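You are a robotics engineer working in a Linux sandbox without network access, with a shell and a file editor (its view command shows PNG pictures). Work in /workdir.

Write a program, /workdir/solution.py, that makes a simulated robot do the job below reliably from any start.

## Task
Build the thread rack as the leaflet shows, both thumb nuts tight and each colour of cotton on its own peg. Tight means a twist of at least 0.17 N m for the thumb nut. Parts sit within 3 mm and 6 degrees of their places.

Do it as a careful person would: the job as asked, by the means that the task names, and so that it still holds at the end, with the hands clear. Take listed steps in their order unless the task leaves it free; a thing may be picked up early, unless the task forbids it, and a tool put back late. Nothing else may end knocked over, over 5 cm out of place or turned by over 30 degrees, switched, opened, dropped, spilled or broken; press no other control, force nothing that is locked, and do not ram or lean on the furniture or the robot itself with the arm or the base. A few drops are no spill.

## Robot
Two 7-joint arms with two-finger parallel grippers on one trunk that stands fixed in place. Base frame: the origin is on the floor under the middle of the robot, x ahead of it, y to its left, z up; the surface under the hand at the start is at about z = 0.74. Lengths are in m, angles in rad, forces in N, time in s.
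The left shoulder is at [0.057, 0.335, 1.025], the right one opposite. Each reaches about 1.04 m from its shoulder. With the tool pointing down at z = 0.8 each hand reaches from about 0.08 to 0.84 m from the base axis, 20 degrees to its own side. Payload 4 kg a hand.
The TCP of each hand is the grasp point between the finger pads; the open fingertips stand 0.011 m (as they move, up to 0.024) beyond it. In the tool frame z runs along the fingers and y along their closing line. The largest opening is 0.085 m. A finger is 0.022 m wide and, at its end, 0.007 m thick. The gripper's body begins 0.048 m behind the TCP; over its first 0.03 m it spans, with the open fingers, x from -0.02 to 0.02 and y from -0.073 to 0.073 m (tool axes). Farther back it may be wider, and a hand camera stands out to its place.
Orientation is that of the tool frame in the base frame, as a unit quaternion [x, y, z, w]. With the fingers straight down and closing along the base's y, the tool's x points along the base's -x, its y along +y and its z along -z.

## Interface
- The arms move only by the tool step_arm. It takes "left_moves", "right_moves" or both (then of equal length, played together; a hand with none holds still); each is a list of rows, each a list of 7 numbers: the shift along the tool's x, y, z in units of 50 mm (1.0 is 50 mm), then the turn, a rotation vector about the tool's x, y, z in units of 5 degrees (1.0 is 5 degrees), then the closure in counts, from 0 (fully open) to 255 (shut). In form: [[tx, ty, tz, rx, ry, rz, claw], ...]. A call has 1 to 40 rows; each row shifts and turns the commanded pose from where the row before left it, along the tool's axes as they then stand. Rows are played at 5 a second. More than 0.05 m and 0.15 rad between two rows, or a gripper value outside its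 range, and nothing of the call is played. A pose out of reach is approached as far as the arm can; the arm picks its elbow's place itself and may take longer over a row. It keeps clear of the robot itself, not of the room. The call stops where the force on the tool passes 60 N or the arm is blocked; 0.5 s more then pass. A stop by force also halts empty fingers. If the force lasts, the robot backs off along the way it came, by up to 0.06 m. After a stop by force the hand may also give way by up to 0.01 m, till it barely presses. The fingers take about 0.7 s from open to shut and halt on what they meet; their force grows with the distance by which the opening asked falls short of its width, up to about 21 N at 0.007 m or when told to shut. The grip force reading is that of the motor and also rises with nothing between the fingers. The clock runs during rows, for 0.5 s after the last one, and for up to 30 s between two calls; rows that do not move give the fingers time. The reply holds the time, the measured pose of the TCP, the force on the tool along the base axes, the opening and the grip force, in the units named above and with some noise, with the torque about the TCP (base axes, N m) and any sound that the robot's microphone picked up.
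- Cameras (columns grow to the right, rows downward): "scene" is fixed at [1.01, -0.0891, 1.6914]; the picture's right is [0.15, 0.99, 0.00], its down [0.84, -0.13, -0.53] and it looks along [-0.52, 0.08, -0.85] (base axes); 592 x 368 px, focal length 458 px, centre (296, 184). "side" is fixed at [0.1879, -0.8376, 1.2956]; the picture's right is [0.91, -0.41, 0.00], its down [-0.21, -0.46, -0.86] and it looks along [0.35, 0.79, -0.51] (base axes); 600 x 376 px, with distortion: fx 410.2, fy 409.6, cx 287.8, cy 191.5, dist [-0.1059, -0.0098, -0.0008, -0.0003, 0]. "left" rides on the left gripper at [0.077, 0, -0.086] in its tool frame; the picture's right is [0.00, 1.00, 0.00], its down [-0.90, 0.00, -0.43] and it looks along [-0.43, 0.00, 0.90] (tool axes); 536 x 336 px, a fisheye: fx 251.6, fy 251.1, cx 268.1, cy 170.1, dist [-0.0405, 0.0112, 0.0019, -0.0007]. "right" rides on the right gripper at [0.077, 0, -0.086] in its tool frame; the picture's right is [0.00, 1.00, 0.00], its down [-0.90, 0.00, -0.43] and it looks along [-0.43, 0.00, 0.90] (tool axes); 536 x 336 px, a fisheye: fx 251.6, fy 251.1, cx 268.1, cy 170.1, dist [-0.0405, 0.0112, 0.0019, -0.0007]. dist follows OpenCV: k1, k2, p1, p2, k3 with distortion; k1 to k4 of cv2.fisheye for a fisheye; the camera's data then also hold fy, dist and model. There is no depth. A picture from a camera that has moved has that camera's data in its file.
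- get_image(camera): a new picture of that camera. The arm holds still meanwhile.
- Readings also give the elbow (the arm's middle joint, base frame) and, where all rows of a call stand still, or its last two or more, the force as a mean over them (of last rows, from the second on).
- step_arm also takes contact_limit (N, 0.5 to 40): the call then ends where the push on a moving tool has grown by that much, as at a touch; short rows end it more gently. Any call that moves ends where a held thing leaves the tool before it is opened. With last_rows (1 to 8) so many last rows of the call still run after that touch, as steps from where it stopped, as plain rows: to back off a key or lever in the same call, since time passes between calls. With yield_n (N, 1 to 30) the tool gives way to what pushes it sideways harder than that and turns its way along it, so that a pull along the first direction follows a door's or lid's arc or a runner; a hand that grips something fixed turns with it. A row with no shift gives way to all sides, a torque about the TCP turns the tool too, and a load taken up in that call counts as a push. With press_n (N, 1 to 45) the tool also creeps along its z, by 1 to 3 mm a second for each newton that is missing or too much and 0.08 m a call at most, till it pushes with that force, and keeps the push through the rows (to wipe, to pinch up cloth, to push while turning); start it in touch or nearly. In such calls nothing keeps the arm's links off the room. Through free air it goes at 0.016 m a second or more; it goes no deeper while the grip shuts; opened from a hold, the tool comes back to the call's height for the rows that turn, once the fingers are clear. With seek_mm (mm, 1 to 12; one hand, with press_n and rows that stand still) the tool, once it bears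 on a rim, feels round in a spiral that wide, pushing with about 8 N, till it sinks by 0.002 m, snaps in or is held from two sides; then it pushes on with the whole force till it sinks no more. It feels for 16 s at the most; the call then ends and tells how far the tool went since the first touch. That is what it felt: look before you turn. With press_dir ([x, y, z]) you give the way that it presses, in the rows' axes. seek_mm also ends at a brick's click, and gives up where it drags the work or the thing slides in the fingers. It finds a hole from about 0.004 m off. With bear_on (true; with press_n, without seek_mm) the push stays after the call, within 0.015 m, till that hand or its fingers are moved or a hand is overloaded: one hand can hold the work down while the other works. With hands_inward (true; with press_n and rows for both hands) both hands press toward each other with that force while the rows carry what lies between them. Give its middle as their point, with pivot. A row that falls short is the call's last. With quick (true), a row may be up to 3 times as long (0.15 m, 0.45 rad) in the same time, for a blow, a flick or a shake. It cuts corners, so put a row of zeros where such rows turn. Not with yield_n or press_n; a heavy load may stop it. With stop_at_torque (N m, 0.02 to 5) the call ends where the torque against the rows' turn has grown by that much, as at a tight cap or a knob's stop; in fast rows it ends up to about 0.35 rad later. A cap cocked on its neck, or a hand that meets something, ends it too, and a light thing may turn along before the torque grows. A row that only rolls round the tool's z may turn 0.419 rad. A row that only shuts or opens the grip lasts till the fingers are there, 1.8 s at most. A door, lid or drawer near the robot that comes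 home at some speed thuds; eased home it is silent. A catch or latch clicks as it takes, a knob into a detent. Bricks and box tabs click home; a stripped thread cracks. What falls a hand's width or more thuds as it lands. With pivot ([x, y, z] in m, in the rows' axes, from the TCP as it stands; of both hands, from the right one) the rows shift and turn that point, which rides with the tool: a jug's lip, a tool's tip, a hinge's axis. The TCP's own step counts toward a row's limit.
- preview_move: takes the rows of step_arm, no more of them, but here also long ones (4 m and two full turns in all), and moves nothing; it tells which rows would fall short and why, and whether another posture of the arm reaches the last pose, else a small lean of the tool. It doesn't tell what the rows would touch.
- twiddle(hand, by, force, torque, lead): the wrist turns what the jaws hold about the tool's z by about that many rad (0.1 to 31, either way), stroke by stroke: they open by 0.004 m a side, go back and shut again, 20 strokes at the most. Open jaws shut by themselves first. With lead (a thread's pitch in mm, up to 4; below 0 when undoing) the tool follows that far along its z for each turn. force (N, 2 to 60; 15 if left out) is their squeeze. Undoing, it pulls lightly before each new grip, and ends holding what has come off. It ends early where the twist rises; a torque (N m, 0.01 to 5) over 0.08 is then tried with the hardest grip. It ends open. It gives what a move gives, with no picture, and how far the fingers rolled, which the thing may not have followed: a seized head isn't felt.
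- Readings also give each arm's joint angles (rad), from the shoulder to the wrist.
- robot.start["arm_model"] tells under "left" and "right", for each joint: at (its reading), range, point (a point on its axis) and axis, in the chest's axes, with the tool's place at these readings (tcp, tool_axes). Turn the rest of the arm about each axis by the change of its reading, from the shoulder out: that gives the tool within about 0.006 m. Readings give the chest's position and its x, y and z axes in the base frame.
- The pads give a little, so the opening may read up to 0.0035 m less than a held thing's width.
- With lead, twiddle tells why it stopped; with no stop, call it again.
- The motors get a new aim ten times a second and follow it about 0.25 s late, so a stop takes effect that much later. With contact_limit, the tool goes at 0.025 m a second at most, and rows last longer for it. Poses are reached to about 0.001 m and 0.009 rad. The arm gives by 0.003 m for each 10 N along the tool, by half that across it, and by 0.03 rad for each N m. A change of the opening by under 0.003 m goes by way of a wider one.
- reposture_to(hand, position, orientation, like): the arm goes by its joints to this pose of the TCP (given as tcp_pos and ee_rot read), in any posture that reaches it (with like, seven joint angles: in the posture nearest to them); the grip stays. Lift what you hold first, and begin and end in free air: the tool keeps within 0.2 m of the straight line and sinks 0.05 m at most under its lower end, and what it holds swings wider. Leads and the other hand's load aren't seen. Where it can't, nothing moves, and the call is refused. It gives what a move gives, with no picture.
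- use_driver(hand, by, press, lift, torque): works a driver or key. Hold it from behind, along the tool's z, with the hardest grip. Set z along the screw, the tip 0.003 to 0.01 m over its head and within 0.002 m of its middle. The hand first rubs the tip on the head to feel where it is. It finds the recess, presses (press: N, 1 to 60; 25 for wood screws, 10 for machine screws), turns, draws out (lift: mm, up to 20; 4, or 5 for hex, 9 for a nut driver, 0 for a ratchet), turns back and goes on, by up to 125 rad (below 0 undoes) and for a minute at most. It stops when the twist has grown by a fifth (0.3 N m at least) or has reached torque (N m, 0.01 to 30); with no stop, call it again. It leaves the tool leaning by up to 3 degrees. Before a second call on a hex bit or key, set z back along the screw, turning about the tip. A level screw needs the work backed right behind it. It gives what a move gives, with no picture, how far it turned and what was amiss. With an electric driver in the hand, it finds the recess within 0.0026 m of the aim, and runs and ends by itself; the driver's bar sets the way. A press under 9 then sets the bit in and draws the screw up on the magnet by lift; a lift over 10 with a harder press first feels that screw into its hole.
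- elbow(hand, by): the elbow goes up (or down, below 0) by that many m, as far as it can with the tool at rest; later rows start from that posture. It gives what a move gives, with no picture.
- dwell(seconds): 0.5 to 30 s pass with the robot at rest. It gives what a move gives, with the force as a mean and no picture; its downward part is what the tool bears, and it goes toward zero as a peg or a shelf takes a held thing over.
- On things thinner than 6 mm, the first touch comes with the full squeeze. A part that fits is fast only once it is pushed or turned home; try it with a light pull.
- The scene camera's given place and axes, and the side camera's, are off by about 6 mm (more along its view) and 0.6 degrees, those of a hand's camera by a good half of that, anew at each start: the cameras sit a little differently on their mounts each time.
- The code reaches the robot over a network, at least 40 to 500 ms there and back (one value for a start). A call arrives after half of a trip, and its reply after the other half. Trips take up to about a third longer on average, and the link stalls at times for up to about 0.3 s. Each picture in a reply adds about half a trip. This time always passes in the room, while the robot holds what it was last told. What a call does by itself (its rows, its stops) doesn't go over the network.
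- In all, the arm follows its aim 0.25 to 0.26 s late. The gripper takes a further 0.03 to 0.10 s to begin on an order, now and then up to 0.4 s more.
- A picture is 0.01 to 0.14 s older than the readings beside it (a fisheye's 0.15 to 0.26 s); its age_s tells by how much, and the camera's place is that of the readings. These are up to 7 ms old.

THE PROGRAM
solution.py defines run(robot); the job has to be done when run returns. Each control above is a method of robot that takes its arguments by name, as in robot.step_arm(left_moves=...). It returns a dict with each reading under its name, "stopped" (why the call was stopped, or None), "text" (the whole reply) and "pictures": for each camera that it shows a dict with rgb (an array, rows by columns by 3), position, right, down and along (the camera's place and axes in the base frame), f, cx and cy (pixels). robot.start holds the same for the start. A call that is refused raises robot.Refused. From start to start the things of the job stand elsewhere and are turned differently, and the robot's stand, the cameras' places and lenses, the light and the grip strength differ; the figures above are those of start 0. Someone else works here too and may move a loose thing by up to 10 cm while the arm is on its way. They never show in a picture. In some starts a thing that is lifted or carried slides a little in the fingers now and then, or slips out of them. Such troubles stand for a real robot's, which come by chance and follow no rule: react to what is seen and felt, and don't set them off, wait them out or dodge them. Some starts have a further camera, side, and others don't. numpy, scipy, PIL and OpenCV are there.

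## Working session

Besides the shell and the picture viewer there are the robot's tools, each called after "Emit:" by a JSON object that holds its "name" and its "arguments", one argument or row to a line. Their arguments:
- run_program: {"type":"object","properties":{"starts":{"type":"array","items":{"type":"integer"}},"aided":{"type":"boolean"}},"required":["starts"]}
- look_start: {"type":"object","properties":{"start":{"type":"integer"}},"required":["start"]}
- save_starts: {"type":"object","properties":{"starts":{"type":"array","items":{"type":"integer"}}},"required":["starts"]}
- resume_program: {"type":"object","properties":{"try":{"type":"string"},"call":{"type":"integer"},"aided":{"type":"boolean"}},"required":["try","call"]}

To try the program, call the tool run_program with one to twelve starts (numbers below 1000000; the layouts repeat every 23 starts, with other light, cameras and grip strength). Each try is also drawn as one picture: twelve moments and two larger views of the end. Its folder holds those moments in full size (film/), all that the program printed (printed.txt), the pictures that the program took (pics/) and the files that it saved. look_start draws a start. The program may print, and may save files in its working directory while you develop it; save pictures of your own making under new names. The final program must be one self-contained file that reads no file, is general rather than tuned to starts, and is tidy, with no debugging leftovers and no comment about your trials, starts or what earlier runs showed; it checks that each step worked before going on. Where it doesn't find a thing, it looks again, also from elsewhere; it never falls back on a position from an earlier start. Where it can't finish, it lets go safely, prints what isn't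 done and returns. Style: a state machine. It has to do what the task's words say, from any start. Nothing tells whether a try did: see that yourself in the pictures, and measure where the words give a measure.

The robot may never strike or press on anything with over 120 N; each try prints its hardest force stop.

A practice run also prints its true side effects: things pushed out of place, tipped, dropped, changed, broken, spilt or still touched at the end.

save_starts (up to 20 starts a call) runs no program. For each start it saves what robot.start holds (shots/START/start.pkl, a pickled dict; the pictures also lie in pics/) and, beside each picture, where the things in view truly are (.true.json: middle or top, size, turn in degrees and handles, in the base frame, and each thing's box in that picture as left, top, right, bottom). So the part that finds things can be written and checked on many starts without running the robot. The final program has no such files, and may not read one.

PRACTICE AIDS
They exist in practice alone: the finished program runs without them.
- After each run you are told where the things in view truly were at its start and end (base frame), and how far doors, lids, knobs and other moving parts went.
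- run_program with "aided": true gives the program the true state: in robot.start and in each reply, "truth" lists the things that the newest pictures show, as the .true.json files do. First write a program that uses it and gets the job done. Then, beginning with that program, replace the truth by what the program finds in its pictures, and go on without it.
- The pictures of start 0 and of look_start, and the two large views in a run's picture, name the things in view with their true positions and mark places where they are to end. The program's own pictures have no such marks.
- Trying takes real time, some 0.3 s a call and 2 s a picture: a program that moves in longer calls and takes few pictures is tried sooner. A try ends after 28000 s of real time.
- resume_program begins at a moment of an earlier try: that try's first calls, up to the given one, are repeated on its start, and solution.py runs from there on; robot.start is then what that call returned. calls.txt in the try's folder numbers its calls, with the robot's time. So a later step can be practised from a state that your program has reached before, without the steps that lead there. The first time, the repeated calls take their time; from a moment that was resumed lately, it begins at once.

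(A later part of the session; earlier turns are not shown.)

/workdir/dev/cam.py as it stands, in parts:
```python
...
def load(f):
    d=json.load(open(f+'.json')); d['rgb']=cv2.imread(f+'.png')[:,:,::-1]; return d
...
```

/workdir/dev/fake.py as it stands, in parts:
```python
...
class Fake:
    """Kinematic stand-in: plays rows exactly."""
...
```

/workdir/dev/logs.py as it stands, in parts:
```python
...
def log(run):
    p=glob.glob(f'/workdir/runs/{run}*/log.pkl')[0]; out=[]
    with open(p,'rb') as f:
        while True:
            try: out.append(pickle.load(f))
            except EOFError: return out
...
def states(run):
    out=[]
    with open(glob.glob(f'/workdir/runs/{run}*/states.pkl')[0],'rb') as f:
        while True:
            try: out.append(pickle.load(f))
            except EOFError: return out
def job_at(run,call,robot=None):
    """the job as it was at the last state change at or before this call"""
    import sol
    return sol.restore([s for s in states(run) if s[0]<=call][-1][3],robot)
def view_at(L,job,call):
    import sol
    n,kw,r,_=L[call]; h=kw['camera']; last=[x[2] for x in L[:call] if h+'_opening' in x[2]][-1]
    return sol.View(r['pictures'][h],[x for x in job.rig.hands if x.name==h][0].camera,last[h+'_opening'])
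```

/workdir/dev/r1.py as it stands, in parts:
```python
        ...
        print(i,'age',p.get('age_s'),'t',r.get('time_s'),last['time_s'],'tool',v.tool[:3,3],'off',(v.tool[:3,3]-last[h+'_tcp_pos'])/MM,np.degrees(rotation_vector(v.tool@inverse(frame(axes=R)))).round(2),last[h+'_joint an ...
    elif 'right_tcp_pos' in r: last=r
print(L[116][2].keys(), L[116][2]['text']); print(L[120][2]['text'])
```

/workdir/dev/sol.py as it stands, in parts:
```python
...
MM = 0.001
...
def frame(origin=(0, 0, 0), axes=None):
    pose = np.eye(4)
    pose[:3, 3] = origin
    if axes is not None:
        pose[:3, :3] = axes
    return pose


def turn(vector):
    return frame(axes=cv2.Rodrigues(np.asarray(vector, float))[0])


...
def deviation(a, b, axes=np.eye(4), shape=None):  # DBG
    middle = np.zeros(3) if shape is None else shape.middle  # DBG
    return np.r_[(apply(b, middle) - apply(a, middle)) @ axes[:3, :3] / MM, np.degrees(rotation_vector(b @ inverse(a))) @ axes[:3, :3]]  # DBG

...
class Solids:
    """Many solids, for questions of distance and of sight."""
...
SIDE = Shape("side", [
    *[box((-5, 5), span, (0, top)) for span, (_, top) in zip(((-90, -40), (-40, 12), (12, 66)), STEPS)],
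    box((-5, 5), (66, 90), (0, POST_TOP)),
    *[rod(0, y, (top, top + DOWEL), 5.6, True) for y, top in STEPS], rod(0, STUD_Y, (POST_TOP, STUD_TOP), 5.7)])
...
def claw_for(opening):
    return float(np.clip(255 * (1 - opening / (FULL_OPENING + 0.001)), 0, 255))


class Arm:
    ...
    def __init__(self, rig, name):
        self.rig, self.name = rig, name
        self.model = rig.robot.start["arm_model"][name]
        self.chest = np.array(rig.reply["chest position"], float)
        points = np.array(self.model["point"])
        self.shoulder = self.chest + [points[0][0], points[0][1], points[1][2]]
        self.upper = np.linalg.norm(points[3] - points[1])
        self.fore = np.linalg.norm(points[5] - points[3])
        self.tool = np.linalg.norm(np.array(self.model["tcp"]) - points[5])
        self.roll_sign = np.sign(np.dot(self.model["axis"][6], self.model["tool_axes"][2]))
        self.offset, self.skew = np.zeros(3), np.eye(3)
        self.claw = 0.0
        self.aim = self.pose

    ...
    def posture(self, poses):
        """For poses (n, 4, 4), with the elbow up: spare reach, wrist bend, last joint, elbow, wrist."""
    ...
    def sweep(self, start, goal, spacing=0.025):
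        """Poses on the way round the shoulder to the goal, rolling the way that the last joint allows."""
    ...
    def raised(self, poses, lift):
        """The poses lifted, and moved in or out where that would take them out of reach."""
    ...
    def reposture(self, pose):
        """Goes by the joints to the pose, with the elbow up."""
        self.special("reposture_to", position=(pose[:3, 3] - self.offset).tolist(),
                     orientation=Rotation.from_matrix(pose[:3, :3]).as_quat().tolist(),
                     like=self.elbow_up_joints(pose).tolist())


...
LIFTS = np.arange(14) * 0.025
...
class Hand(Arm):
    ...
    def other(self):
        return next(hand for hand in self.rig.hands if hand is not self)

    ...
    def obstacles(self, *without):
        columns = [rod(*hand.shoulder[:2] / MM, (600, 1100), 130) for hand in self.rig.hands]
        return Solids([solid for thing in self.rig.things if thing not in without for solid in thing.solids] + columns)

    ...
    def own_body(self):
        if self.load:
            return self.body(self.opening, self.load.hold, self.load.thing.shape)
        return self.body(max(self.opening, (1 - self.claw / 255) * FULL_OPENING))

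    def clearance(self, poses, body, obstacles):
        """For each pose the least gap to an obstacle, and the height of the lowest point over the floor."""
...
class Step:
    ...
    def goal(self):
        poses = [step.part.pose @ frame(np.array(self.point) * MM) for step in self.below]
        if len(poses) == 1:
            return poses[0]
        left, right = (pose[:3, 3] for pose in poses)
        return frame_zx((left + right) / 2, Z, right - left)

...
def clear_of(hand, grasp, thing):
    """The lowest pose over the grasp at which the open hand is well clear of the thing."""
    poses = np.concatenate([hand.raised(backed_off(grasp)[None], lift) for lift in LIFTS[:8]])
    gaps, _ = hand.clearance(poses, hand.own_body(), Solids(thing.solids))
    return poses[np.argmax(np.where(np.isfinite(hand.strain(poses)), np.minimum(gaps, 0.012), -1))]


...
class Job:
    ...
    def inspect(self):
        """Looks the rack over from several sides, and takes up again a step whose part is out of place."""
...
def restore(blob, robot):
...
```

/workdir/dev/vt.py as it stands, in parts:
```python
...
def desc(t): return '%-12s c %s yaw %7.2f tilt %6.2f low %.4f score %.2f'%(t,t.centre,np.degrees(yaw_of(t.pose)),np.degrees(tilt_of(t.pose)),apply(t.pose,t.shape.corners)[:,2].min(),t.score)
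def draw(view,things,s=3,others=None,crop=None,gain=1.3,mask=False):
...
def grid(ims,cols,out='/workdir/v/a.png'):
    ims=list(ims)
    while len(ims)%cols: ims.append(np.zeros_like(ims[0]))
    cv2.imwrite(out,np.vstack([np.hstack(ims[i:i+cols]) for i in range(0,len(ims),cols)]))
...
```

```bash
cd /workdir && cat runs/018_start4/printed.txt runs/018_start10/printed.txt | cut -c1-200| head -14; cat dev/fake.py dev/q16.py | head -70; cat > dev/b1.py <<'E'
from q16 import *
from logs import *
L=log('018_start11')
for c in range(262,272):
    n,kw,r,_=L[c]
    if 'right_tcp_pos' in r: print(c,n,len(kw.get('right_moves',[])),r['right_tcp_pos'],r['right_joint angles'],r['right_elbow'],r['stopped'], r['text'][:200].replace('\n',' ') if c in(264,265) else '')
print(L[0][2]['arm_model']['right']['range'])
E
cd dev && python3 b1.py
```

```text
bottom rail: the side is out of place
left thumb nut: there is no free way for the left hand
left thumb nut: there is no free way for the left hand
left thumb nut: there is no free way for the left hand
left thumb nut: there is no free way for the left hand
Not done: left thumb nut, right thumb nut
left thumb nut: there is no free way for the right hand
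left thumb nut: there is no free way for the right hand
left thumb nut: there is no free way for the right hand
left thumb nut: there is no free way for the right hand
Not done: left thumb nut, right thumb nut
from vt import *
import pickle,copy
class Fake:
    """Kinematic stand-in: plays rows exactly."""
    class Refused(Exception): pass
    def __init__(s,n):
        s.start=pickle.load(open(f'/workdir/shots/{n}/start.pkl','rb')); s.r={k:v for k,v in s.start.items() if k not in('pictures',)}
        s.P={h:frame(s.r[h+'_tcp_pos'],Rotation.from_quat(s.r[h+'_ee_rot']).as_matrix()) for h in('left','right')}; s.rig=None; s.path=[]
    def put(s,h):
        s.r=dict(s.r); P=s.P[h]; s.r[h+'_tcp_pos']=P[:3,3].copy(); s.r[h+'_ee_rot']=Rotation.from_matrix(P[:3,:3]).as_quat()
        a=[x for x in s.rig.hands if x.name==h][0]; _,b,r,e,_=a.posture(P[None]); s.r[h+'_elbow']=e[0]; s.r[h+'_joint angles']=[0,0,0,0,0,b[0],a.roll_sign*r[0]]
        return s.r
    def step_arm(s,**kw):
        for h in ('left','right'):
            for row in kw.get(h+'_moves',[]):
                assert np.linalg.norm(row[:3])<=1 and np.linalg.norm(row[3:6])*np.radians(5)<=0.42,row
                s.P[h]=s.P[h]@frame(np.array(row[:3])*.05)@turn(np.radians(5)*np.array(row[3:6])); s.r['time_s']+=0.2; s.path.append((h,s.P[h]))
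                s.r[h+'_opening']=min(.085,.086*(1-row[6]/255))
            if h+'_moves' in kw: s.put(h)
        s.r['time_s']+=0.8; return s.r
    def reposture_to(s,hand,position,orientation,like):
        s.P[hand]=frame(position,Rotation.from_quat(orientation).as_matrix()); return s.put(hand)
    def elbow(s,hand,by): return s.put(hand)
def fake_rig(n):
    f=Fake(n); f.rig=Rig(f); return f.rig
from fake import *
def setup(s):
    c,V,K=cached_all(s); rig=fake_rig(s); rig.things=K
    for h in rig.hands: h.reposture(h.stance(1.35*np.sign(h.shoulder[1]),.36,1.15))
    for t in rig.all(NUT):
        if tilt_of(t.pose)>3: t.pose=NUT.resting(t.pose,TABLE)
    rig.area=area_round(np.vstack([apply(t.pose,t.shape.corners) for t in rig.all(BASE,BOARD)]),.05)
    rig.ground=Delaunay([t.centre[:2] for t in K]); return rig
if __name__=='__main__':
  t0=time.time(); print([(s.name,len(grips_of(s).costs)) for s in (REEL,NUT,RAIL,BAR,SIDE)],time.time()-t0)
  for s in map(int,sys.argv[1:]):
    rig=setup(s); S=leaflet_steps(); S[0].part=rig.all(BASE)[0]; out=[]; T0=time.time()
    for st in S[1:]:
        for k in range(4):
            t0=time.time(); m=plan(rig,[t for t in rig.all(st.shape) if not t.placed and t.colour==st.colour],st.goal)
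            if m is None: out.append(st.name+' NONE'); break
            out.append('%s %s %.1f p%.0f%s%s'%(st.name.replace(' reel',''),m.hand.name[0],m.cost,np.degrees(np.pi-tilt_of(m.grasp)),' (%.1fs)'%(time.time()-t0) if time.time()-t0>1 else '','' if m.stop is None else ' via%s t%.0f'%(m.stop[:3,3].round(2),np.degrees(tilt_of(m.stop)))))
            if m.stop is None: m.thing.pose=st.goal; m.thing.placed=True; st.part=m.thing; break
            m.thing.pose=m.stop
        if st.part is None: st.part=Thing(st.shape,st.goal)
    print(s,'%.0fs'%(time.time()-T0),' | '.join(out))
262 step_arm 7 [0.6121, -0.0664, 0.8791] [-0.194, 1.119, -1.333, 1.401, -1.997, -1.176, 2.864] [0.4266, -0.413, 1.2136] None 
264 step_arm 9 [0.7893, -0.1614, 0.8716] [-0.281, 1.47, -1.765, 1.025, -1.529, -1.319, 3.063] [0.4562, -0.4583, 1.0711] None time_s: 460.6 left_tcp_pos: [0.1387, 0.6805, 1.1516] left_ee_rot: [0.781, 0.625, 0.001, 0.001] left_force: [-0.7, -0.2, -1.2] left_torque: [-0.02, -0.02, 0.0] left_opening: 0.0232 left_grip_force: 0.1
265 elbow 0 [0.7893, -0.1618, 0.872] [-0.286, 1.456, -1.737, 1.026, -1.553, -1.304, 3.061] [0.4554, -0.4592, 1.0818] None time_s: 461.5 left_tcp_pos: [0.1386, 0.6805, 1.1516] left_ee_rot: [0.781, 0.625, 0.001, 0.001] left_force: [0.2, 0.2, -0.6] left_torque: [-0.01, 0.01, 0.02] left_opening: 0.0232 left_grip_force: 0.0 l
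266 step_arm 4 [0.7913, -0.1638, 0.8698] [-0.286, 1.459, -1.733, 1.023, -1.55, -1.3, 3.058] [0.4564, -0.459, 1.0789] None 
267 elbow 0 [0.7912, -0.1638, 0.8701] [-0.29, 1.449, -1.71, 1.025, -1.571, -1.285, 3.058] [0.4544, -0.4605, 1.0784] None 
268 step_arm 4 [0.7942, -0.1664, 0.8682] [-0.295, 1.454, -1.712, 1.025, -1.569, -1.274, 3.065] [0.4528, -0.4641, 1.0823] None 
269 elbow 0 [0.7941, -0.1664, 0.868] [-0.295, 1.454, -1.712, 1.025, -1.569, -1.274, 3.065] [0.4528, -0.4641, 1.0823] None 
270 step_arm 4 [0.7965, -0.1696, 0.8661] [-0.297, 1.457, -1.709, 1.018, -1.566, -1.271, 3.063] [0.4547, -0.4618, 1.0788] None 
271 elbow 0 [0.7968, -0.1701, 0.8665] [-0.298, 1.445, -1.684, 1.016, -1.592, -1.255, 3.067] [0.4553, -0.4648, 1.0821] None 
[[-3.05433, 3.05433], [-2.19911, 2.19911], [-3.05433, 3.05433], [0.03491, 2.53073], [-3.05433, 3.05433], [-2.04204, 2.04204], [-3.05433, 3.05433]]
```

```bash
cd /workdir/dev && cat > b2.py <<'E'
import sys,glob,numpy as np
from logs import *
for d in sorted(glob.glob('/workdir/runs/%s*'%sys.argv[1])):
    run=d.split('/')[-1]+'/'; run=run[:-1]; L=[]
    import pickle
    with open(d+'/log.pkl','rb') as f:
        while True:
            try:
                n,kw,r,_=pickle.load(f); L.append((n,{k:v for k,v in r.items() if 'joint a' in k}))
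            except EOFError: break
    out=[]
    for h in ('left','right'):
        ep=None
        for c,(n,r) in enumerate(L):
            if h+'_joint angles' not in r or c<5: continue
            q=np.array(r[h+'_joint angles']); bad=abs(q[4])>1.6 or q[5]<0 or abs(q[2])>1.3 or abs(q[6])>2.98
            if bad and ep is None: ep=[c,c,q]
            elif bad: ep[1]=c
            elif ep: out.append((h,*ep)); ep=None
        if ep: out.append((h,*ep))
    print(run,sum(n=='elbow' for n,_ in L),'elbows;',' | '.join('%s %d-%d %s'%(h[0],a,b,q.round(1).tolist()) for h,a,b,q in out[:4]),len(out))
E
python3 b2.py 018
```

```text
018_start10 0 elbows; r 125-129 [0.4, 0.5, 0.3, 2.3, 0.6, -0.1, -0.7] | r 148-148 [-0.7, 0.6, -0.4, 2.1, 0.1, -0.0, 0.4] 2
018_start11 9 elbows; l 98-98 [1.1, 0.7, 0.6, 2.3, 0.3, -0.6, -0.6] | l 168-189 [-0.3, 0.3, 1.5, 1.4, -0.3, 1.7, 0.4] | l 209-209 [1.5, 0.5, 1.4, 1.9, -1.2, 1.0, -0.1] | l 213-213 [1.1, 0.8, 1.3, 1.3, -0.8, 1.3, 0.1] 9
018_start13 1 elbows; l 411-489 [1.2, 0.6, 1.3, 2.0, -0.3, 1.0, -0.8] | l 492-492 [-0.3, 0.2, 1.4, 1.4, -0.2, 1.7, 0.3] | r 418-418 [0.0, 1.3, -0.2, 0.9, -0.6, -0.3, 0.7] 3
018_start14 0 elbows; l 199-214 [-0.3, 0.8, -0.7, 1.9, -0.3, -0.0, 1.0] 1
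018_start15 2 elbows; l 568-568 [1.0, 1.6, 1.5, 0.8, -1.0, 0.3, -0.6] | l 610-675 [-0.2, 0.3, 1.6, 1.4, -0.3, 1.7, 0.4] | l 682-682 [1.0, 1.6, 1.6, 0.8, -1.2, 0.4, -0.5] | l 724-789 [-0.2, 0.4, 1.7, 1.4, -0.4, 1.7, 0.5] 14
018_start16 18 elbows; l 68-68 [1.2, 0.8, 0.9, 2.2, 0.2, -0.4, -1.4] | l 227-229 [0.2, 1.2, -0.5, 1.1, -0.0, -0.4, 0.5] | l 271-284 [-0.2, 0.3, 1.5, 1.4, -0.3, 1.7, 0.3] | l 289-291 [0.3, 0.8, 1.3, 1.8, -0.9, 0.9, 0.3] 11
018_start2 1 elbows; r 513-513 [0.4, 1.4, 0.6, 0.8, -0.1, -0.1, -0.5] | r 527-527 [0.6, 1.4, 0.8, 1.0, -0.0, -0.1, -1.3] | r 537-537 [-0.5, 1.3, -1.4, 0.9, 0.8, 1.1, 0.7] | r 543-545 [-0.1, 1.5, -1.4, 0.7, 0.8, 0.8, 0.2] 9
018_start20 0 elbows; l 198-206 [-0.3, 0.8, -0.7, 1.8, -0.5, -0.0, 1.2] 1
018_start22 11 elbows; r 135-138 [0.0, 1.3, -0.0, 0.6, -1.8, 0.4, 1.9] | r 152-275 [0.1, 1.4, -0.3, 0.6, -1.0, -0.2, 0.7] 2
018_start4 14 elbows; r 136-336 [-1.0, 1.7, -1.5, 2.0, -0.6, -0.4, 2.2] 1
018_start5 1 elbows; l 193-206 [-0.3, 0.8, -0.7, 1.8, 0.6, -0.1, 0.1] | l 377-381 [-1.8, 1.8, -1.1, 2.3, 0.1, -0.1, 2.0] | r 41-41 [0.8, 1.3, 0.9, 1.0, 0.3, -0.0, -0.8] 3
018_start9 0 elbows; l 110-110 [0.2, 1.7, -1.3, 0.2, 0.5, 0.6, 1.0] | l 210-210 [0.8, 1.6, 1.5, 0.5, -0.7, 0.5, -0.9] | l 284-284 [0.8, 1.6, 1.5, 0.7, -1.2, 0.3, -0.4] | l 326-339 [-0.3, 0.3, 1.5, 1.4, -0.3, 1.7, 0.3] 7
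```

```bash
cd /workdir/dev && cat > b3.py <<'E'
from q16 import *
from logs import *
for run,call in (('018_start4',335),('018_start10',267)):
    f=Fake(int(run.split('start')[1])); job=sol.restore([s for s in states(run) if s[0]==call and s[1]=='pick'][0][3],f); f.rig=job.rig
    m=job.move; h=m.hand; print(h.name,'other parked',h.other.is_parked,h.aim[:3,3],h.aim[:3,2])
    h.claw=claw_for(m.jaws[1]); goal=clear_of(h,m.grasp,m.thing); sw=h.sweep(h.aim,goal)
    poses=np.stack([h.raised(sw,l) for l in LIFTS],axis=1); g,ht=h.clearance(poses.reshape(-1,4,4),h.own_body(),h.obstacles())
    print(goal[:3,3],h.opening); G=(np.minimum(g,ht).reshape(poses.shape[:2])/MM).round().astype(int); print(G[[0,1,2,3,-4,-3,-2,-1],:9].T)
    for t in job.rig.things:
        gg=h.clearance(poses[0],h.own_body(),Solids(t.solids))[0]
        if gg.min()<0.003: print(t,(gg/MM).round())
        gg=h.clearance(poses[-1],h.own_body(),Solids(t.solids))[0]
        if gg.min()<0.003: print('end',t,(gg/MM).round())
E
python3 b3.py
```

```text
left other parked True [0.7269 0.0407 0.9778] [ 0.1763 -0.19   -0.9658]
[0.7901 0.0819 0.8096] 0.0309
[[ 31  10  -8  -8 -14 -14  -6  11]
 [ 40  35  14  -7  -8 -12 -16  -6]
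 [ 40  40  39  18   9  -4  -6  -7]
 [ 40  40  40  40  11  17   1   4]
 [ 40  40  40  40  27  21  24  11]
 [ 40  40  40  40  40  34  29  30]
 [ 40  40  40  40  40  40  40  36]
 [ 40  40  40  40  40  40  40  40]
 [ 40  40  40  40  40  40  40  40]]
end tie bar [11. -6. -7.  4. 11. 30. 36. 40. 40. 40. 40. 40. 40. 40.]
right other parked True [ 0.5932 -0.3551  0.9767] [ 0.0056 -0.0187 -0.9998]
[ 0.6637 -0.4334  0.8102] 0.0305
[[ 32  24  16   8  -9  -3   3   5]
 [ 40  40  40  33  -9 -12 -16  -8]
 [ 40  40  40  40  -1  -5  -8  -8]
 [ 40  40  40  40   6   0  -2   0]
 [ 40  40  40  40  19  21  14   8]
 [ 40  40  40  40  23  22  23  26]
 [ 40  40  40  40  40  37  33  30]
 [ 40  40  40  40  40  40  40  40]
 [ 40  40  40  40  40  40  40  40]]
end tie bar [ 5. -8. -8. -0.  8. 26. 30. 40. 40. 40. 40. 40. 40. 40.]
```

```bash
cd /workdir && for s in 9 16 22; do echo "-- $s"; awk '/== plan right side/{p=1} p' runs/018_start$s/notes.txt | cut -c1-190 | head -17; cat runs/018_start$s/printed.txt | head -3; done
```

```text
-- 9
 238.5 c135 p60 == plan right side cpu 30
 238.5 c135 p60 plan right side right 7.07 pitch 75.18 grip [ 13.8  78.  138.7] from [ 981.6 -102.1  836. ] stop [793.3 146.7 740. ]
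 238.5 c135 p60 == pick right side cpu 32
 252.8 c138 p61 confirm side 0.09 68 [ 2.2  5.  -0.  -0.  -0.  -4.7]
 252.8 c138 p61 == search_near right side cpu 32
 264.4 c150 p67 confirm brown reel 0.57 65 [-1.2  2.7 -0.   0.  -0.  -3.8]
 264.4 c150 p67 found side 1 []
 264.4 c150 p67 == search_all right side cpu 37
 336.3 c207 p95 confirm rail 0.17 633 [-0.4 -0.9  0.   0.   0.  -0.7]
 336.3 c207 p95 confirm rail 0.22 609 [-0.1 -1.   0.   0.  -0.  -1.2]
 336.3 c207 p95 confirm rail 0.27 719 [ 2.3  1.  -0.  -0.  -0.  -1.1]
 336.3 c207 p95 confirm tie bar 0.81 564 [-0.8 -0.2  0.  -0.   0.   0.1]
 336.3 c207 p95 confirm black reel 0.65 399 [-0.5 -0.2 -0.  -0.  -0.  -3.1]
 336.3 c207 p95 confirm orange reel 0.72 391 [ -0.3   0.2  -0.   -0.   -0.  -14.1]
 336.3 c207 p95 confirm red reel 0.66 419 [-0.5  0.7  0.   0.   0.   0. ]
 336.3 c207 p95 confirm yellow reel 0.68 382 [-0.3 -0.3  0.   0.   0.   0. ]
 336.3 c207 p95 confirm grey reel 0.50 73 [  8.   -7.2  -0.   -0.   -0.  -10. ]
right side: the side is not where it was
right side: no right side is in sight
right side: the side is not where it was
-- 16
 230.6 c130 p58 == plan right side cpu 22
 230.6 c130 p58 plan right side right 9.97 pitch 85.35 grip [ 14.8  71.7 136.4] from [1017.4  -45.4  836.1] stop [588.8  36.2 740. ]
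 230.6 c130 p58 == pick right side cpu 23
 236.7 c132 p59 confirm side 0.52 88 [ 15.5  10.2   0.    0.    0.  -13.8]
 236.7 c132 p59 == plan right side cpu 24
 236.7 c132 p59 plan right side right 7.20 pitch 75.43 grip [ 13.8  78.  138.7] from [1032.9  -35.2  836.1] stop [588.8  36.2 740. ]
 236.7 c132 p59 == pick right side cpu 25
 240.9 c134 p60 confirm side 0.48 76 [-4.8 -2.4 -0.  -0.  -0.   4.6]
 245.9 c136 p60 down None [ 3.6 -2.5 -3.5 -1.1 -0.   0.1] [-0.2  0.1  0.9]
 246.8 c137 p60   homed [ 3.5 -2.  -4.5 -0.9 -0.1  0.1] [-0.5  0.2 -0.5]
 246.8 c137 p60 shut 32.70 [-0.5  0.2 -0.5]
 249.7 c139 p60 == search_near right side cpu 25
 263.2 c151 p64 visit the right hand did not reach its goal
 265.3 c153 p65 found side 1 []
 265.3 c153 p65 == search_all right side cpu 30
 274.8 c157 p65 visit the right hand did not reach its goal
 281.4 c163 p66 visit the right hand did not reach its goal
right side: the side could not be grasped
right side: no right side is in sight
right side: the side is not where it was
-- 22
 216.7 c130 p58 == plan right side cpu 27
 216.7 c130 p58 plan right side left 8.79 pitch 45.16 grip [  0.  -71.1  40.1] from [972.7 -99.4 836.2] stop [ 819.3 -281.5  756. ]
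 216.7 c130 p58 == pick right side cpu 28
 222.5 c132 p59 confirm side 0.61 124 [ 4.3 -2.5  0.  -0.  -0.  -0.1]
 222.5 c132 p59 == plan right side cpu 29
 222.5 c132 p59 plan right side right 10.14 pitch 75.32 grip [  9.   74.2 137.6] from [ 977.  -101.9  836.2] stop [457.9 124.9 756. ]
 222.5 c132 p59 == pick right side cpu 30
 243.4 c136 p59 == choose right side cpu 30
 243.4 c136 p59 == plan right side cpu 30
 243.4 c136 p59 plan right side right 9.14 pitch 75.32 grip [  9.   74.2 137.6] from [ 977.  -101.9  836.2] stop [457.9 124.9 756. ]
 243.4 c136 p59 == pick right side cpu 32
 247.8 c139 p60 confirm side 0.06 91 [ 5.4  6.5 -0.   0.  -0.  -5.7]
 247.8 c139 p60 == search_near right side cpu 32
 258.6 c151 p66 found side 1 []
 258.6 c151 p66 == search_all right side cpu 38
 315.1 c207 p94 confirm rail 0.68 528 [-3.9 -1.7 -0.  -0.  -0.   1.4]
 315.1 c207 p94 confirm rail 0.86 494 [-0.3  0.1  0.  -0.  -0.  -0.1]
right side: the right hand did not reach its goal
right side: the side is not where it was
right side: no way was found to carry the right side
```

```bash
cd /workdir/dev && cat > b4.py <<'E'
from q16 import *
from logs import *
ims=[]
for run,calls in (('018_start9',(138,)),('018_start16',(132,134)),('018_start22',(132,139))):
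    L=log(run)
    for c in calls:
        job=job_at(run,c-1); v=view_at(L,job,c); S=[t for t in job.rig.things if t.shape is SIDE and not t.placed]
        ims.append(draw(v,S,1,gain=1.2)); tr=[t for t in L[c][2]['truth'] if 'side' in t['name']]
        print(run,c,desc(S[0]),[(t['centre'],t['yaw'],t.get('tilt')) for t in tr])
    # when did the side move
    last=None
    for c,(n,kw,r,_) in enumerate(L[:150]):
        for t in r.get('truth') or []:
            if 'side' in t['name'] and t['centre'][0]>.95:
                k=(t['centre'],t['yaw'])
                if last is None or np.linalg.norm(np.subtract(k[0],last[0]))>.0015: print('   ',c,n,t['name'],k); last=k
grid(ims,3)
E
python3 b4.py
```

```text
018_start9 138 side         c [ 0.9816 -0.1021  0.836 ] yaw -145.38 tilt   0.35 low 0.7450 score 0.63 [([0.591, 0.135, 0.842], -48.0, 0), ([0.999, -0.089, 0.834], -145.0, 15)]
    0 start stepped side ([0.981, -0.101, 0.836], -145.0)
    137 step_arm stepped side ([0.999, -0.089, 0.834], -145.0)
018_start16 132 side         c [ 1.0174 -0.0454  0.8361] yaw -141.03 tilt   0.44 low 0.7454 score 0.62 [([0.633, 0.182, 0.842], -41.0, 0), ([1.018, -0.045, 0.836], -141.0, 0)]
018_start16 134 side         c [ 1.0329 -0.0352  0.8361] yaw -154.86 tilt   0.44 low 0.7454 score 0.52 [([0.633, 0.182, 0.842], -41.0, 0), ([1.018, -0.045, 0.836], -141.0, 0)]
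    0 start stepped side ([0.973, -0.081, 0.836], -141.0)
    0 start stepped side ([1.018, -0.045, 0.836], -141.0)
    1 step_arm stepped side ([0.973, -0.081, 0.836], -141.0)
    1 step_arm stepped side ([1.018, -0.045, 0.836], -141.0)
    2 step_arm stepped side ([0.973, -0.081, 0.836], -141.0)
    2 step_arm stepped side ([1.018, -0.045, 0.836], -141.0)
    3 reposture_to stepped side ([0.973, -0.081, 0.836], -141.0)
    3 reposture_to stepped side ([1.018, -0.045, 0.836], -141.0)
    4 reposture_to stepped side ([0.973, -0.081, 0.836], -141.0)
    4 reposture_to stepped side ([1.018, -0.045, 0.836], -141.0)
    5 step_arm stepped side ([0.973, -0.081, 0.836], -141.0)
    5 step_arm stepped side ([1.018, -0.045, 0.836], -141.0)
    6 get_image stepped side ([0.973, -0.081, 0.836], -141.0)
    6 get_image stepped side ([1.018, -0.045, 0.836], -141.0)
    7 step_arm stepped side ([0.973, -0.081, 0.836], -141.0)
    7 step_arm stepped side ([1.018, -0.045, 0.836], -141.0)
    8 get_image stepped side ([0.973, -0.081, 0.836], -141.0)
    8 get_image stepped side ([1.018, -0.045, 0.836], -141.0)
    9 step_arm stepped side ([0.973, -0.081, 0.836], -141.0)
    9 step_arm stepped side ([1.018, -0.045, 0.836], -141.0)
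    10 get_image stepped side ([0.973, -0.081, 0.836], -141.0)
    10 get_image stepped side ([1.018, -0.045, 0.836], -141.0)
    11 step_arm stepped side ([0.973, -0.081, 0.836], -141.0)
    11 step_arm stepped side ([1.018, -0.045, 0.836], -141.0)
    12 get_image stepped side ([0.973, -0.081, 0.836], -141.0)
    12 get_image stepped side ([1.018, -0.045, 0.836], -141.0)
    13 step_arm stepped side ([0.973, -0.081, 0.836], -141.0)
    13 step_arm stepped side ([1.018, -0.045, 0.836], -141.0)
    14 get_image stepped side ([0.973, -0.081, 0.836], -141.0)
    14 get_image stepped side ([1.018, -0.045, 0.836], -141.0)
    15 step_arm stepped side ([0.973, -0.081, 0.836], -141.0)
    15 step_arm stepped side ([1.018, -0.045, 0.836], -141.0)
    16 step_arm stepped side ([0.973, -0.081, 0.836], -141.0)
    16 step_arm stepped side ([1.018, -0.045, 0.836], -141.0)
    17 get_image stepped side ([0.973, -0.081, 0.836], -141.0)
    17 get_image stepped side ([1.018, -0.045, 0.836], -141.0)
    18 step_arm stepped side ([0.973, -0.081, 0.836], -141.0)
    18 step_arm stepped side ([1.018, -0.045, 0.836], -141.0)
    19 get_image stepped side ([0.973, -0.081, 0.836], -141.0)
    19 get_image stepped side ([1.018, -0.045, 0.836], -141.0)
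    20 step_arm stepped side ([0.973, -0.081, 0.836], -141.0)
    20 step_arm stepped side ([1.018, -0.045, 0.836], -141.0)
    21 get_image stepped side ([0.973, -0.081, 0.836], -141.0)
    21 get_image stepped side ([1.018, -0.045, 0.836], -141.0)
    22 step_arm stepped side ([0.973, -0.081, 0.836], -141.0)
    22 step_arm stepped side ([1.018, -0.045, 0.836], -141.0)
    23 get_image stepped side ([0.973, -0.081, 0.836], -141.0)
    23 get_image stepped side ([1.018, -0.045, 0.836], -141.0)
    24 step_arm stepped side ([0.973, -0.081, 0.836], -141.0)
    24 step_arm stepped side ([1.018, -0.045, 0.836], -141.0)
    25 get_image stepped side ([0.973, -0.081, 0.836], -141.0)
    25 get_image stepped side ([1.018, -0.045, 0.836], -141.0)
    26 step_arm stepped side ([0.973, -0.081, 0.836], -141.0)
    26 step_arm stepped side ([1.018, -0.045, 0.836], -141.0)
    27 step_arm stepped side ([0.973, -0.081, 0.836], -141.0)
    27 step_arm stepped side ([1.018, -0.045, 0.836], -141.0)
    28 get_image stepped side ([0.973, -0.081, 0.836], -141.0)
    28 get_image stepped side ([1.018, -0.045, 0.836], -141.0)
    29 step_arm stepped side ([0.973, -0.081, 0.836], -141.0)
    29 step_arm stepped side ([1.018, -0.045, 0.836], -141.0)
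    30 get_image stepped side ([0.973, -0.081, 0.836], -141.0)
    30 get_image stepped side ([1.018, -0.045, 0.836], -141.0)
    31 step_arm stepped side ([0.973, -0.081, 0.836], -141.0)
    31 step_arm stepped side ([1.018, -0.045, 0.836], -141.0)
    32 get_image stepped side ([0.973, -0.081, 0.836], -141.0)
    32 get_image stepped side ([1.018, -0.045, 0.836], -141.0)
    33 step_arm stepped side ([0.973, -0.081, 0.836], -141.0)
    33 step_arm stepped side ([1.018, -0.045, 0.836], -141.0)
    34 get_image stepped side ([0.973, -0.081, 0.836], -141.0)
    34 get_image stepped side ([1.018, -0.045, 0.836], -141.0)
    35 step_arm stepped side ([0.973, -0.081, 0.836], -141.0)
    35 step_arm stepped side ([1.018, -0.045, 0.836], -141.0)
    36 get_image stepped side ([0.973, -0.081, 0.836], -141.0)
    36 get_image stepped side ([1.018, -0.045, 0.836], -141.0)
    37 step_arm stepped side ([0.973, -0.081, 0.836], -141.0)
    37 step_arm stepped side ([1.018, -0.045, 0.836], -141.0)
    38 get_image stepped side ([0.973, -0.081, 0.836], -141.0)
    38 get_image stepped side ([1.018, -0.045, 0.836], -141.0)
    39 step_arm stepped side ([0.973, -0.081, 0.836], -141.0)
    39 step_arm stepped side ([1.018, -0.045, 0.836], -141.0)
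    40 get_image stepped side ([0.973, -0.081, 0.836], -141.0)
    40 get_image stepped side ([1.018, -0.045, 0.836], -141.0)
    41 step_arm stepped side ([0.973, -0.081, 0.836], -141.0)
    41 step_arm stepped side ([1.018, -0.045, 0.836], -141.0)
    42 get_image stepped side ([0.973, -0.081, 0.836], -141.0)
    42 get_image stepped side ([1.018, -0.045, 0.836], -141.0)
    43 step_arm stepped side ([0.973, -0.081, 0.836], -141.0)
    43 step_arm stepped side ([1.018, -0.045, 0.836], -141.0)
    44 get_image stepped side ([0.973, -0.081, 0.836], -141.0)
    44 get_image stepped side ([1.018, -0.045, 0.836], -141.0)
    45 step_arm stepped side ([0.973, -0.081, 0.836], -141.0)
    45 step_arm stepped side ([1.018, -0.045, 0.836], -141.0)
    46 get_image stepped side ([0.973, -0.081, 0.836], -141.0)
    46 get_image stepped side ([1.018, -0.045, 0.836], -141.0)
    47 step_arm stepped side ([0.973, -0.081, 0.836], -141.0)
    47 step_arm stepped side ([1.018, -0.045, 0.836], -141.0)
    48 get_image stepped side ([0.973, -0.081, 0.836], -141.0)
    48 get_image stepped side ([1.018, -0.045, 0.836], -141.0)
    49 step_arm stepped side ([0.973, -0.081, 0.836], -141.0)
    49 step_arm stepped side ([1.018, -0.045, 0.836], -141.0)
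    50 get_image stepped side ([0.973, -0.081, 0.836], -141.0)
    50 get_image stepped side ([1.018, -0.045, 0.836], -141.0)
    51 step_arm stepped side ([0.973, -0.081, 0.836], -141.0)
    51 step_arm stepped side ([1.018, -0.045, 0.836], -141.0)
    52 get_image stepped side ([0.973, -0.081, 0.836], -141.0)
    52 get_image stepped side ([1.018, -0.045, 0.836], -141.0)
    53 step_arm stepped side ([0.973, -0.081, 0.836], -141.0)
    53 step_arm stepped side ([1.018, -0.045, 0.836], -141.0)
    54 get_image stepped side ([0.973, -0.081, 0.836], -141.0)
    54 get_image stepped side ([1.018, -0.045, 0.836], -141.0)
    55 step_arm stepped side ([0.973, -0.081, 0.836], -141.0)
    55 step_arm stepped side ([1.018, -0.045, 0.836], -141.0)
    56 get_image stepped side ([0.973, -0.081, 0.836], -141.0)
    56 get_image stepped side ([1.018, -0.045, 0.836], -141.0)
    57 step_arm stepped side ([0.973, -0.081, 0.836], -141.0)
    57 step_arm stepped side ([1.018, -0.045, 0.836], -141.0)
    58 get_image stepped side ([0.973, -0.081, 0.836], -141.0)
    58 get_image stepped side ([1.018, -0.045, 0.836], -141.0)
    59 step_arm stepped side ([0.973, -0.081, 0.836], -141.0)
    59 step_arm stepped side ([1.018, -0.045, 0.836], -141.0)
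    60 get_image stepped side ([0.973, -0.081, 0.836], -141.0)
    60 get_image stepped side ([1.018, -0.045, 0.836], -141.0)
    61 step_arm stepped side ([0.973, -0.081, 0.836], -141.0)
    61 step_arm stepped side ([1.018, -0.045, 0.836], -141.0)
    62 step_arm stepped side ([0.973, -0.081, 0.836], -141.0)
    62 step_arm stepped side ([1.018, -0.045, 0.836], -141.0)
    63 get_image stepped side ([0.973, -0.081, 0.836], -141.0)
    63 get_image stepped side ([1.018, -0.045, 0.836], -141.0)
    64 step_arm stepped side ([0.973, -0.081, 0.836], -141.0)
    64 step_arm stepped side ([1.018, -0.045, 0.836], -141.0)
    65 get_image stepped side ([0.973, -0.081, 0.836], -141.0)
    65 get_image stepped side ([1.018, -0.045, 0.836], -141.0)
    66 step_arm stepped side ([0.973, -0.081, 0.836], -141.0)
    66 step_arm stepped side ([1.018, -0.045, 0.836], -141.0)
    67 get_image stepped side ([0.973, -0.081, 0.836], -141.0)
    67 get_image stepped side ([1.018, -0.045, 0.836], -141.0)
    68 step_arm stepped side ([0.973, -0.081, 0.836], -141.0)
    68 step_arm stepped side ([1.018, -0.045, 0.836], -141.0)
    69 get_image stepped side ([0.973, -0.081, 0.836], -141.0)
    69 get_image stepped side ([1.018, -0.045, 0.836], -141.0)
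    70 step_arm stepped side ([0.973, -0.081, 0.836], -141.0)
    70 step_arm stepped side ([1.018, -0.045, 0.836], -141.0)
    71 get_image stepped side ([0.973, -0.081, 0.836], -141.0)
    71 get_image stepped side ([1.018, -0.045, 0.836], -141.0)
    72 step_arm stepped side ([0.973, -0.081, 0.836], -141.0)
    72 step_arm stepped side ([1.018, -0.045, 0.836], -141.0)
    73 get_image stepped side ([0.973, -0.081, 0.836], -141.0)
    73 get_image stepped side ([1.018, -0.045, 0.836], -141.0)
    74 step_arm stepped side ([0.973, -0.081, 0.836], -141.0)
    74 step_arm stepped side ([1.018, -0.045, 0.836], -141.0)
    75 get_image stepped side ([0.973, -0.081, 0.836], -141.0)
    75 get_image stepped side ([1.018, -0.045, 0.836], -141.0)
    76 step_arm stepped side ([0.973, -0.081, 0.836], -141.0)
    76 step_arm stepped side ([1.018, -0.045, 0.836], -141.0)
    77 get_image stepped side ([0.973, -0.081, 0.836], -141.0)
    77 get_image stepped side ([1.018, -0.045, 0.836], -141.0)
    78 step_arm stepped side ([0.973, -0.081, 0.836], -141.0)
    78 step_arm stepped side ([1.018, -0.045, 0.836], -141.0)
    79 get_image stepped side ([0.973, -0.081, 0.836], -141.0)
    79 get_image stepped side ([1.018, -0.045, 0.836], -141.0)
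    80 step_arm stepped side ([0.973, -0.081, 0.836], -141.0)
    80 step_arm stepped side ([1.018, -0.045, 0.836], -141.0)
    81 get_image stepped side ([0.973, -0.081, 0.836], -141.0)
    81 get_image stepped side ([1.018, -0.045, 0.836], -141.0)
    82 step_arm stepped side ([0.973, -0.081, 0.836], -141.0)
    82 step_arm stepped side ([1.018, -0.045, 0.836], -141.0)
    83 get_image stepped side ([0.973, -0.081, 0.836], -141.0)
    83 get_image stepped side ([1.018, -0.045, 0.836], -141.0)
    84 step_arm stepped side ([0.973, -0.081, 0.836], -141.0)
    84 step_arm stepped side ([1.018, -0.045, 0.836], -141.0)
    85 get_image stepped side ([0.973, -0.081, 0.836], -141.0)
    85 get_image stepped side ([1.018, -0.045, 0.836], -141.0)
    86 step_arm stepped side ([0.973, -0.081, 0.836], -141.0)
    86 step_arm stepped side ([1.018, -0.045, 0.836], -141.0)
    87 get_image stepped side ([0.973, -0.081, 0.836], -141.0)
    87 get_image stepped side ([1.018, -0.045, 0.836], -141.0)
    88 step_arm stepped side ([0.973, -0.081, 0.836], -141.0)
    88 step_arm stepped side ([1.018, -0.045, 0.836], -141.0)
    89 get_image stepped side ([0.973, -0.081, 0.836], -141.0)
    89 get_image stepped side ([1.018, -0.045, 0.836], -141.0)
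    90 step_arm stepped side ([0.973, -0.081, 0.836], -141.0)
    90 step_arm stepped side ([1.018, -0.045, 0.836], -141.0)
    91 get_image stepped side ([0.973, -0.081, 0.836], -141.0)
    91 get_image stepped side ([1.018, -0.045, 0.836], -141.0)
    92 step_arm stepped side ([0.973, -0.081, 0.836], -141.0)
    92 step_arm stepped side ([1.018, -0.045, 0.836], -141.0)
    93 get_image stepped side ([0.973, -0.081, 0.836], -141.0)
    93 get_image stepped side ([1.018, -0.045, 0.836], -141.0)
    94 step_arm stepped side ([0.973, -0.081, 0.836], -141.0)
    94 step_arm stepped side ([1.018, -0.045, 0.836], -141.0)
    95 get_image stepped side ([0.973, -0.081, 0.836], -141.0)
    95 get_image stepped side ([1.018, -0.045, 0.836], -141.0)
    96 step_arm stepped side ([0.973, -0.081, 0.836], -141.0)
    96 step_arm stepped side ([1.018, -0.045, 0.836], -141.0)
    97 get_image stepped side ([0.973, -0.081, 0.836], -141.0)
    97 get_image stepped side ([1.018, -0.045, 0.836], -141.0)
    98 step_arm stepped side ([0.973, -0.081, 0.836], -141.0)
    98 step_arm stepped side ([1.018, -0.045, 0.836], -141.0)
    99 get_image stepped side ([0.973, -0.081, 0.836], -141.0)
    99 get_image stepped side ([1.018, -0.045, 0.836], -141.0)
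    100 step_arm stepped side ([0.973, -0.081, 0.836], -141.0)
    100 step_arm stepped side ([1.018, -0.045, 0.836], -141.0)
    101 get_image stepped side ([0.973, -0.081, 0.836], -141.0)
    101 get_image stepped side ([1.018, -0.045, 0.836], -141.0)
    102 step_arm stepped side ([0.973, -0.081, 0.836], -141.0)
    102 step_arm stepped side ([1.018, -0.045, 0.836], -141.0)
    103 get_image stepped side ([0.973, -0.081, 0.836], -141.0)
    103 get_image stepped side ([1.018, -0.045, 0.836], -141.0)
    104 step_arm stepped side ([0.973, -0.081, 0.836], -141.0)
    104 step_arm stepped side ([1.018, -0.045, 0.836], -141.0)
    105 get_image stepped side ([0.973, -0.081, 0.836], -141.0)
    105 get_image stepped side ([1.018, -0.045, 0.836], -141.0)
    106 step_arm stepped side ([0.973, -0.081, 0.836], -141.0)
    106 step_arm stepped side ([1.018, -0.045, 0.836], -141.0)
    107 get_image stepped side ([0.973, -0.081, 0.836], -141.0)
    107 get_image stepped side ([1.018, -0.045, 0.836], -141.0)
    108 step_arm stepped side ([0.973, -0.081, 0.836], -141.0)
    108 step_arm stepped side ([1.018, -0.045, 0.836], -141.0)
    109 step_arm stepped side ([0.973, -0.081, 0.836], -141.0)
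    109 step_arm stepped side ([1.018, -0.045, 0.836], -141.0)
    110 get_image stepped side ([0.973, -0.081, 0.836], -141.0)
    110 get_image stepped side ([1.018, -0.045, 0.836], -141.0)
    111 step_arm stepped side ([0.973, -0.081, 0.836], -141.0)
    111 step_arm stepped side ([1.018, -0.045, 0.836], -141.0)
    112 step_arm stepped side ([0.973, -0.081, 0.837], -141.0)
    112 step_arm stepped side ([1.018, -0.045, 0.836], -141.0)
    113 step_arm stepped side ([0.973, -0.081, 0.877], -141.0)
    113 step_arm stepped side ([1.018, -0.045, 0.836], -141.0)
    114 get_image stepped side ([0.973, -0.081, 0.876], -141.0)
    114 get_image stepped side ([1.018, -0.045, 0.836], -141.0)
    140 step_arm stepped side ([1.022, -0.012, 0.834], -138.0)
018_start22 132 side         c [ 0.9727 -0.0994  0.8362] yaw -130.09 tilt   0.32 low 0.7454 score 0.61 [([0.618, 0.095, 0.842], -45.0, 0), ([0.974, -0.099, 0.836], -130.0, 0)]
018_start22 139 side         c [ 0.977  -0.1019  0.8362] yaw -130.15 tilt   0.32 low 0.7454 score 0.61 [([0.618, 0.095, 0.842], -45.0, 0), ([0.959, -0.115, 0.834], -130.0, 15)]
    0 start stepped side ([0.974, -0.099, 0.836], -130.0)
    134 step_arm stepped side ([0.976, -0.094, 0.836], -130.0)
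    136 step_arm stepped side ([0.973, -0.098, 0.836], -130.0)
    137 step_arm stepped side ([0.959, -0.115, 0.834], -130.0)
```

View /workdir/v/a.png

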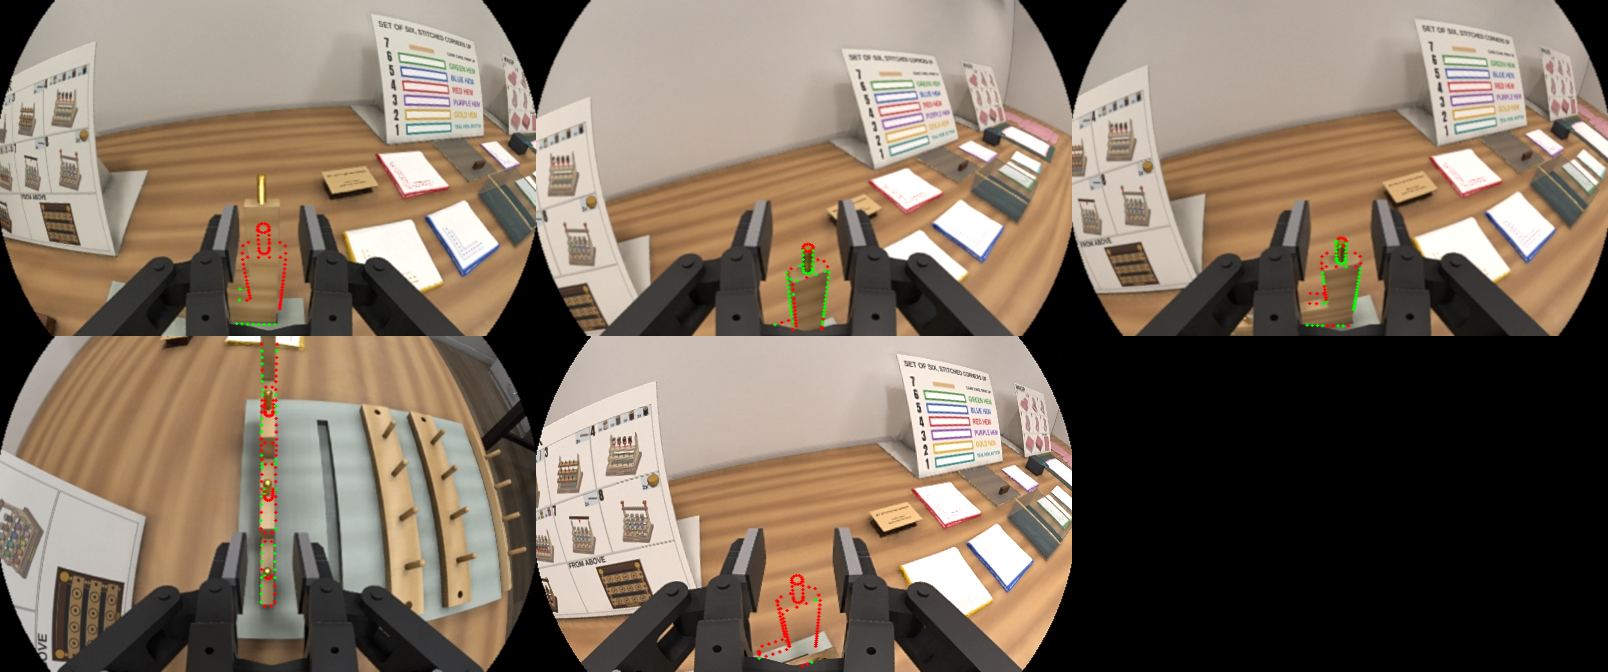

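```bash
cd /workdir
cd dev && cat > b5.py <<'E'
from q16 import *
from logs import *
for run,calls in (('018_start9',range(135,138)),('018_start22',range(132,139)),('018_start16',range(134,138))):
    L=log(run); print(run); job=job_at(run,calls[0]); h=job.rig.hands[1]
    for c in calls:
        n,kw,r,_=L[c]
        if 'right_tcp_pos' in r:
            P=frame(r['right_tcp_pos'],Rotation.from_quat(r['right_ee_rot']).as_matrix()); sp,b,ro,_,_=h.posture(P[None])
            print(c,n,[(k[0],len(v)) for k,v in kw.items() if 'moves' in k],r['time_s'],r['right_tcp_pos'],r['right_joint angles'],'spare %.0f bend %.2f'%(sp[0]/MM,b[0]),r['text'].split('\n')[-1][:100] if 'short' in r['text'] else '')
E
python3 b5.py | head -30
```

```text
018_start9
136 step_arm [('l', 24)] 246.3 [0.1427, -0.6831, 1.1476] [-1.742, 0.143, -0.475, 1.396, 0.065, 1.62, -0.075] spare 171 bend 1.62 
137 step_arm [('r', 29)] 252.8 [1.0196, -0.1745, 0.9242] [-0.201, 1.597, -1.466, 0.457, 0.45, 0.394, 1.091] spare 21 bend 0.60 
018_start22
133 step_arm [('l', 33)] 231.8 [0.1383, -0.6813, 1.1454] [-0.813, 0.11, 0.628, 1.442, -0.065, 1.609, 0.091] spare 175 bend 1.60 
134 step_arm [('r', 31)] 238.7 [1.0329, -0.1612, 0.9419] [-0.14, 1.461, -0.951, 0.567, -0.456, 0.129, 1.464] spare 31 bend 0.41 
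135 elbow [] 242.3 [1.0323, -0.1574, 0.9415] [0.047, 1.34, -0.016, 0.585, -1.792, 0.41, 1.929] spare 31 bend 0.41 
136 step_arm [('r', 3)] 243.4 [1.0279, -0.1559, 0.9402] [0.042, 1.333, -0.028, 0.609, -1.81, 0.424, 1.97] spare 34 bend 0.43 
137 step_arm [('r', 2)] 246.2 [1.0232, -0.1585, 0.9182] [0.058, 1.326, 0.012, 0.628, -1.726, 0.4, 1.848] spare 35 bend 0.40 
138 step_arm [('r', 5)] 247.8 [1.0279, -0.158, 0.9483] [0.047, 1.311, -0.009, 0.613, -1.74, 0.412, 1.869] spare 33 bend 0.41 
018_start16
135 step_arm [('r', 4)] 242.4 [1.0541, -0.1116, 0.9296] [0.098, 1.587, -0.318, 0.031, -0.726, 0.436, 1.103] spare 0 bend 0.44 chest axes: [[1.0, 0.0, 0.0], [0.0, 1.0, 0.0], [0.0, 0.0, 1.0]]
136 step_arm [('r', 10)] 245.9 [1.052, -0.1123, 0.8893] [0.099, 1.642, -0.023, 0.021, -1.127, 0.426, 1.222] spare 0 bend 0.42 
137 step_arm [('r', 7)] 246.8 [1.0514, -0.1133, 0.8895] [0.098, 1.641, -0.023, 0.019, -1.127, 0.431, 1.222] spare 0 bend 0.42 chest axes: [[1.0, 0.0, 0.0], [0.0, 1.0, 0.0], [0.0, 0.0, 1.0]]
```

```bash
cd /workdir/dev && cat > b6.py <<'E'
from q16 import *
from logs import *
L=log('018_start22'); 
def P(r): return frame(r['right_tcp_pos'],Rotation.from_quat(r['right_ee_rot']).as_matrix())
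prev=L[133][2]
for c in range(134,139):
    n,kw,r,_=L[c]; p=P(prev)
    if n=='step_arm':
        for row in kw['right_moves']: p=p@frame(np.array(row[:3])*.05)@turn(np.radians(5)*np.array(row[3:6]))
        print(c,len(kw['right_moves']),'commanded',p[:3,3],'dev',deviation(p,P(r)).round(1), np.round(kw['right_moves'][:2],2).tolist() if c>134 else '')
    print('    ',[l for l in r['text'].split('\n') if not l.startswith(('left_','right_','chest','time_s'))][:3], r['right_force'])
    prev=r
E
python3 b6.py | cut -c1-420 | head -30
```

```text
134 31 commanded [ 1.0254 -0.1534  0.9199] dev [ 7.5 -7.8 22.   0.7 -1.2 -0.9] 
     ["right joints allow a turn about the tool's z of: [4.887, -2.618]"] [2.4, -2.0, 11.2]
     ['right hand out of reach, approached as far as the arm can: row 1'] [2.3, -1.7, 9.3]
136 3 commanded [ 1.028  -0.157   0.9239] dev [-0.1  1.1 16.3  0.3 -1.3  0.6] [[-0.18, -0.02, 0.0, 0.03, -0.12, -0.0, 151.22], [-0.18, -0.02, 0.01, 0.03, -0.12, -0.0, 151.22]]
     ["right joints allow a turn about the tool's z of: [5.061, -1.222]"] [1.5, -1.0, 18.4]
137 2 commanded [ 1.0279 -0.1571  0.9489] dev [ -4.7  -1.4 -30.7  -0.9   2.5  -0.4] [[0.17, 0.02, -0.05, -0.1, -0.25, 0.09, 151.22], [0.0, 0.0, 0.0, 0.0, 0.0, 0.0, 151.22]]
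     ["right joints allow a turn about the tool's z of: [4.887, -1.222]"] [-0.5, -0.2, 0.1]
138 5 commanded [ 1.0278 -0.1571  0.949 ] dev [ 0.1 -0.9 -0.7  0.2  0.   0. ] [[0.22, 0.0, -0.05, 0.01, 0.07, -0.01, 151.22], [0.22, 0.0, -0.05, 0.01, 0.07, -0.01, 151.22]]
     ["right joints allow a turn about the tool's z of: [4.887, -1.222]"] [0.6, -0.9, 0.7]
```

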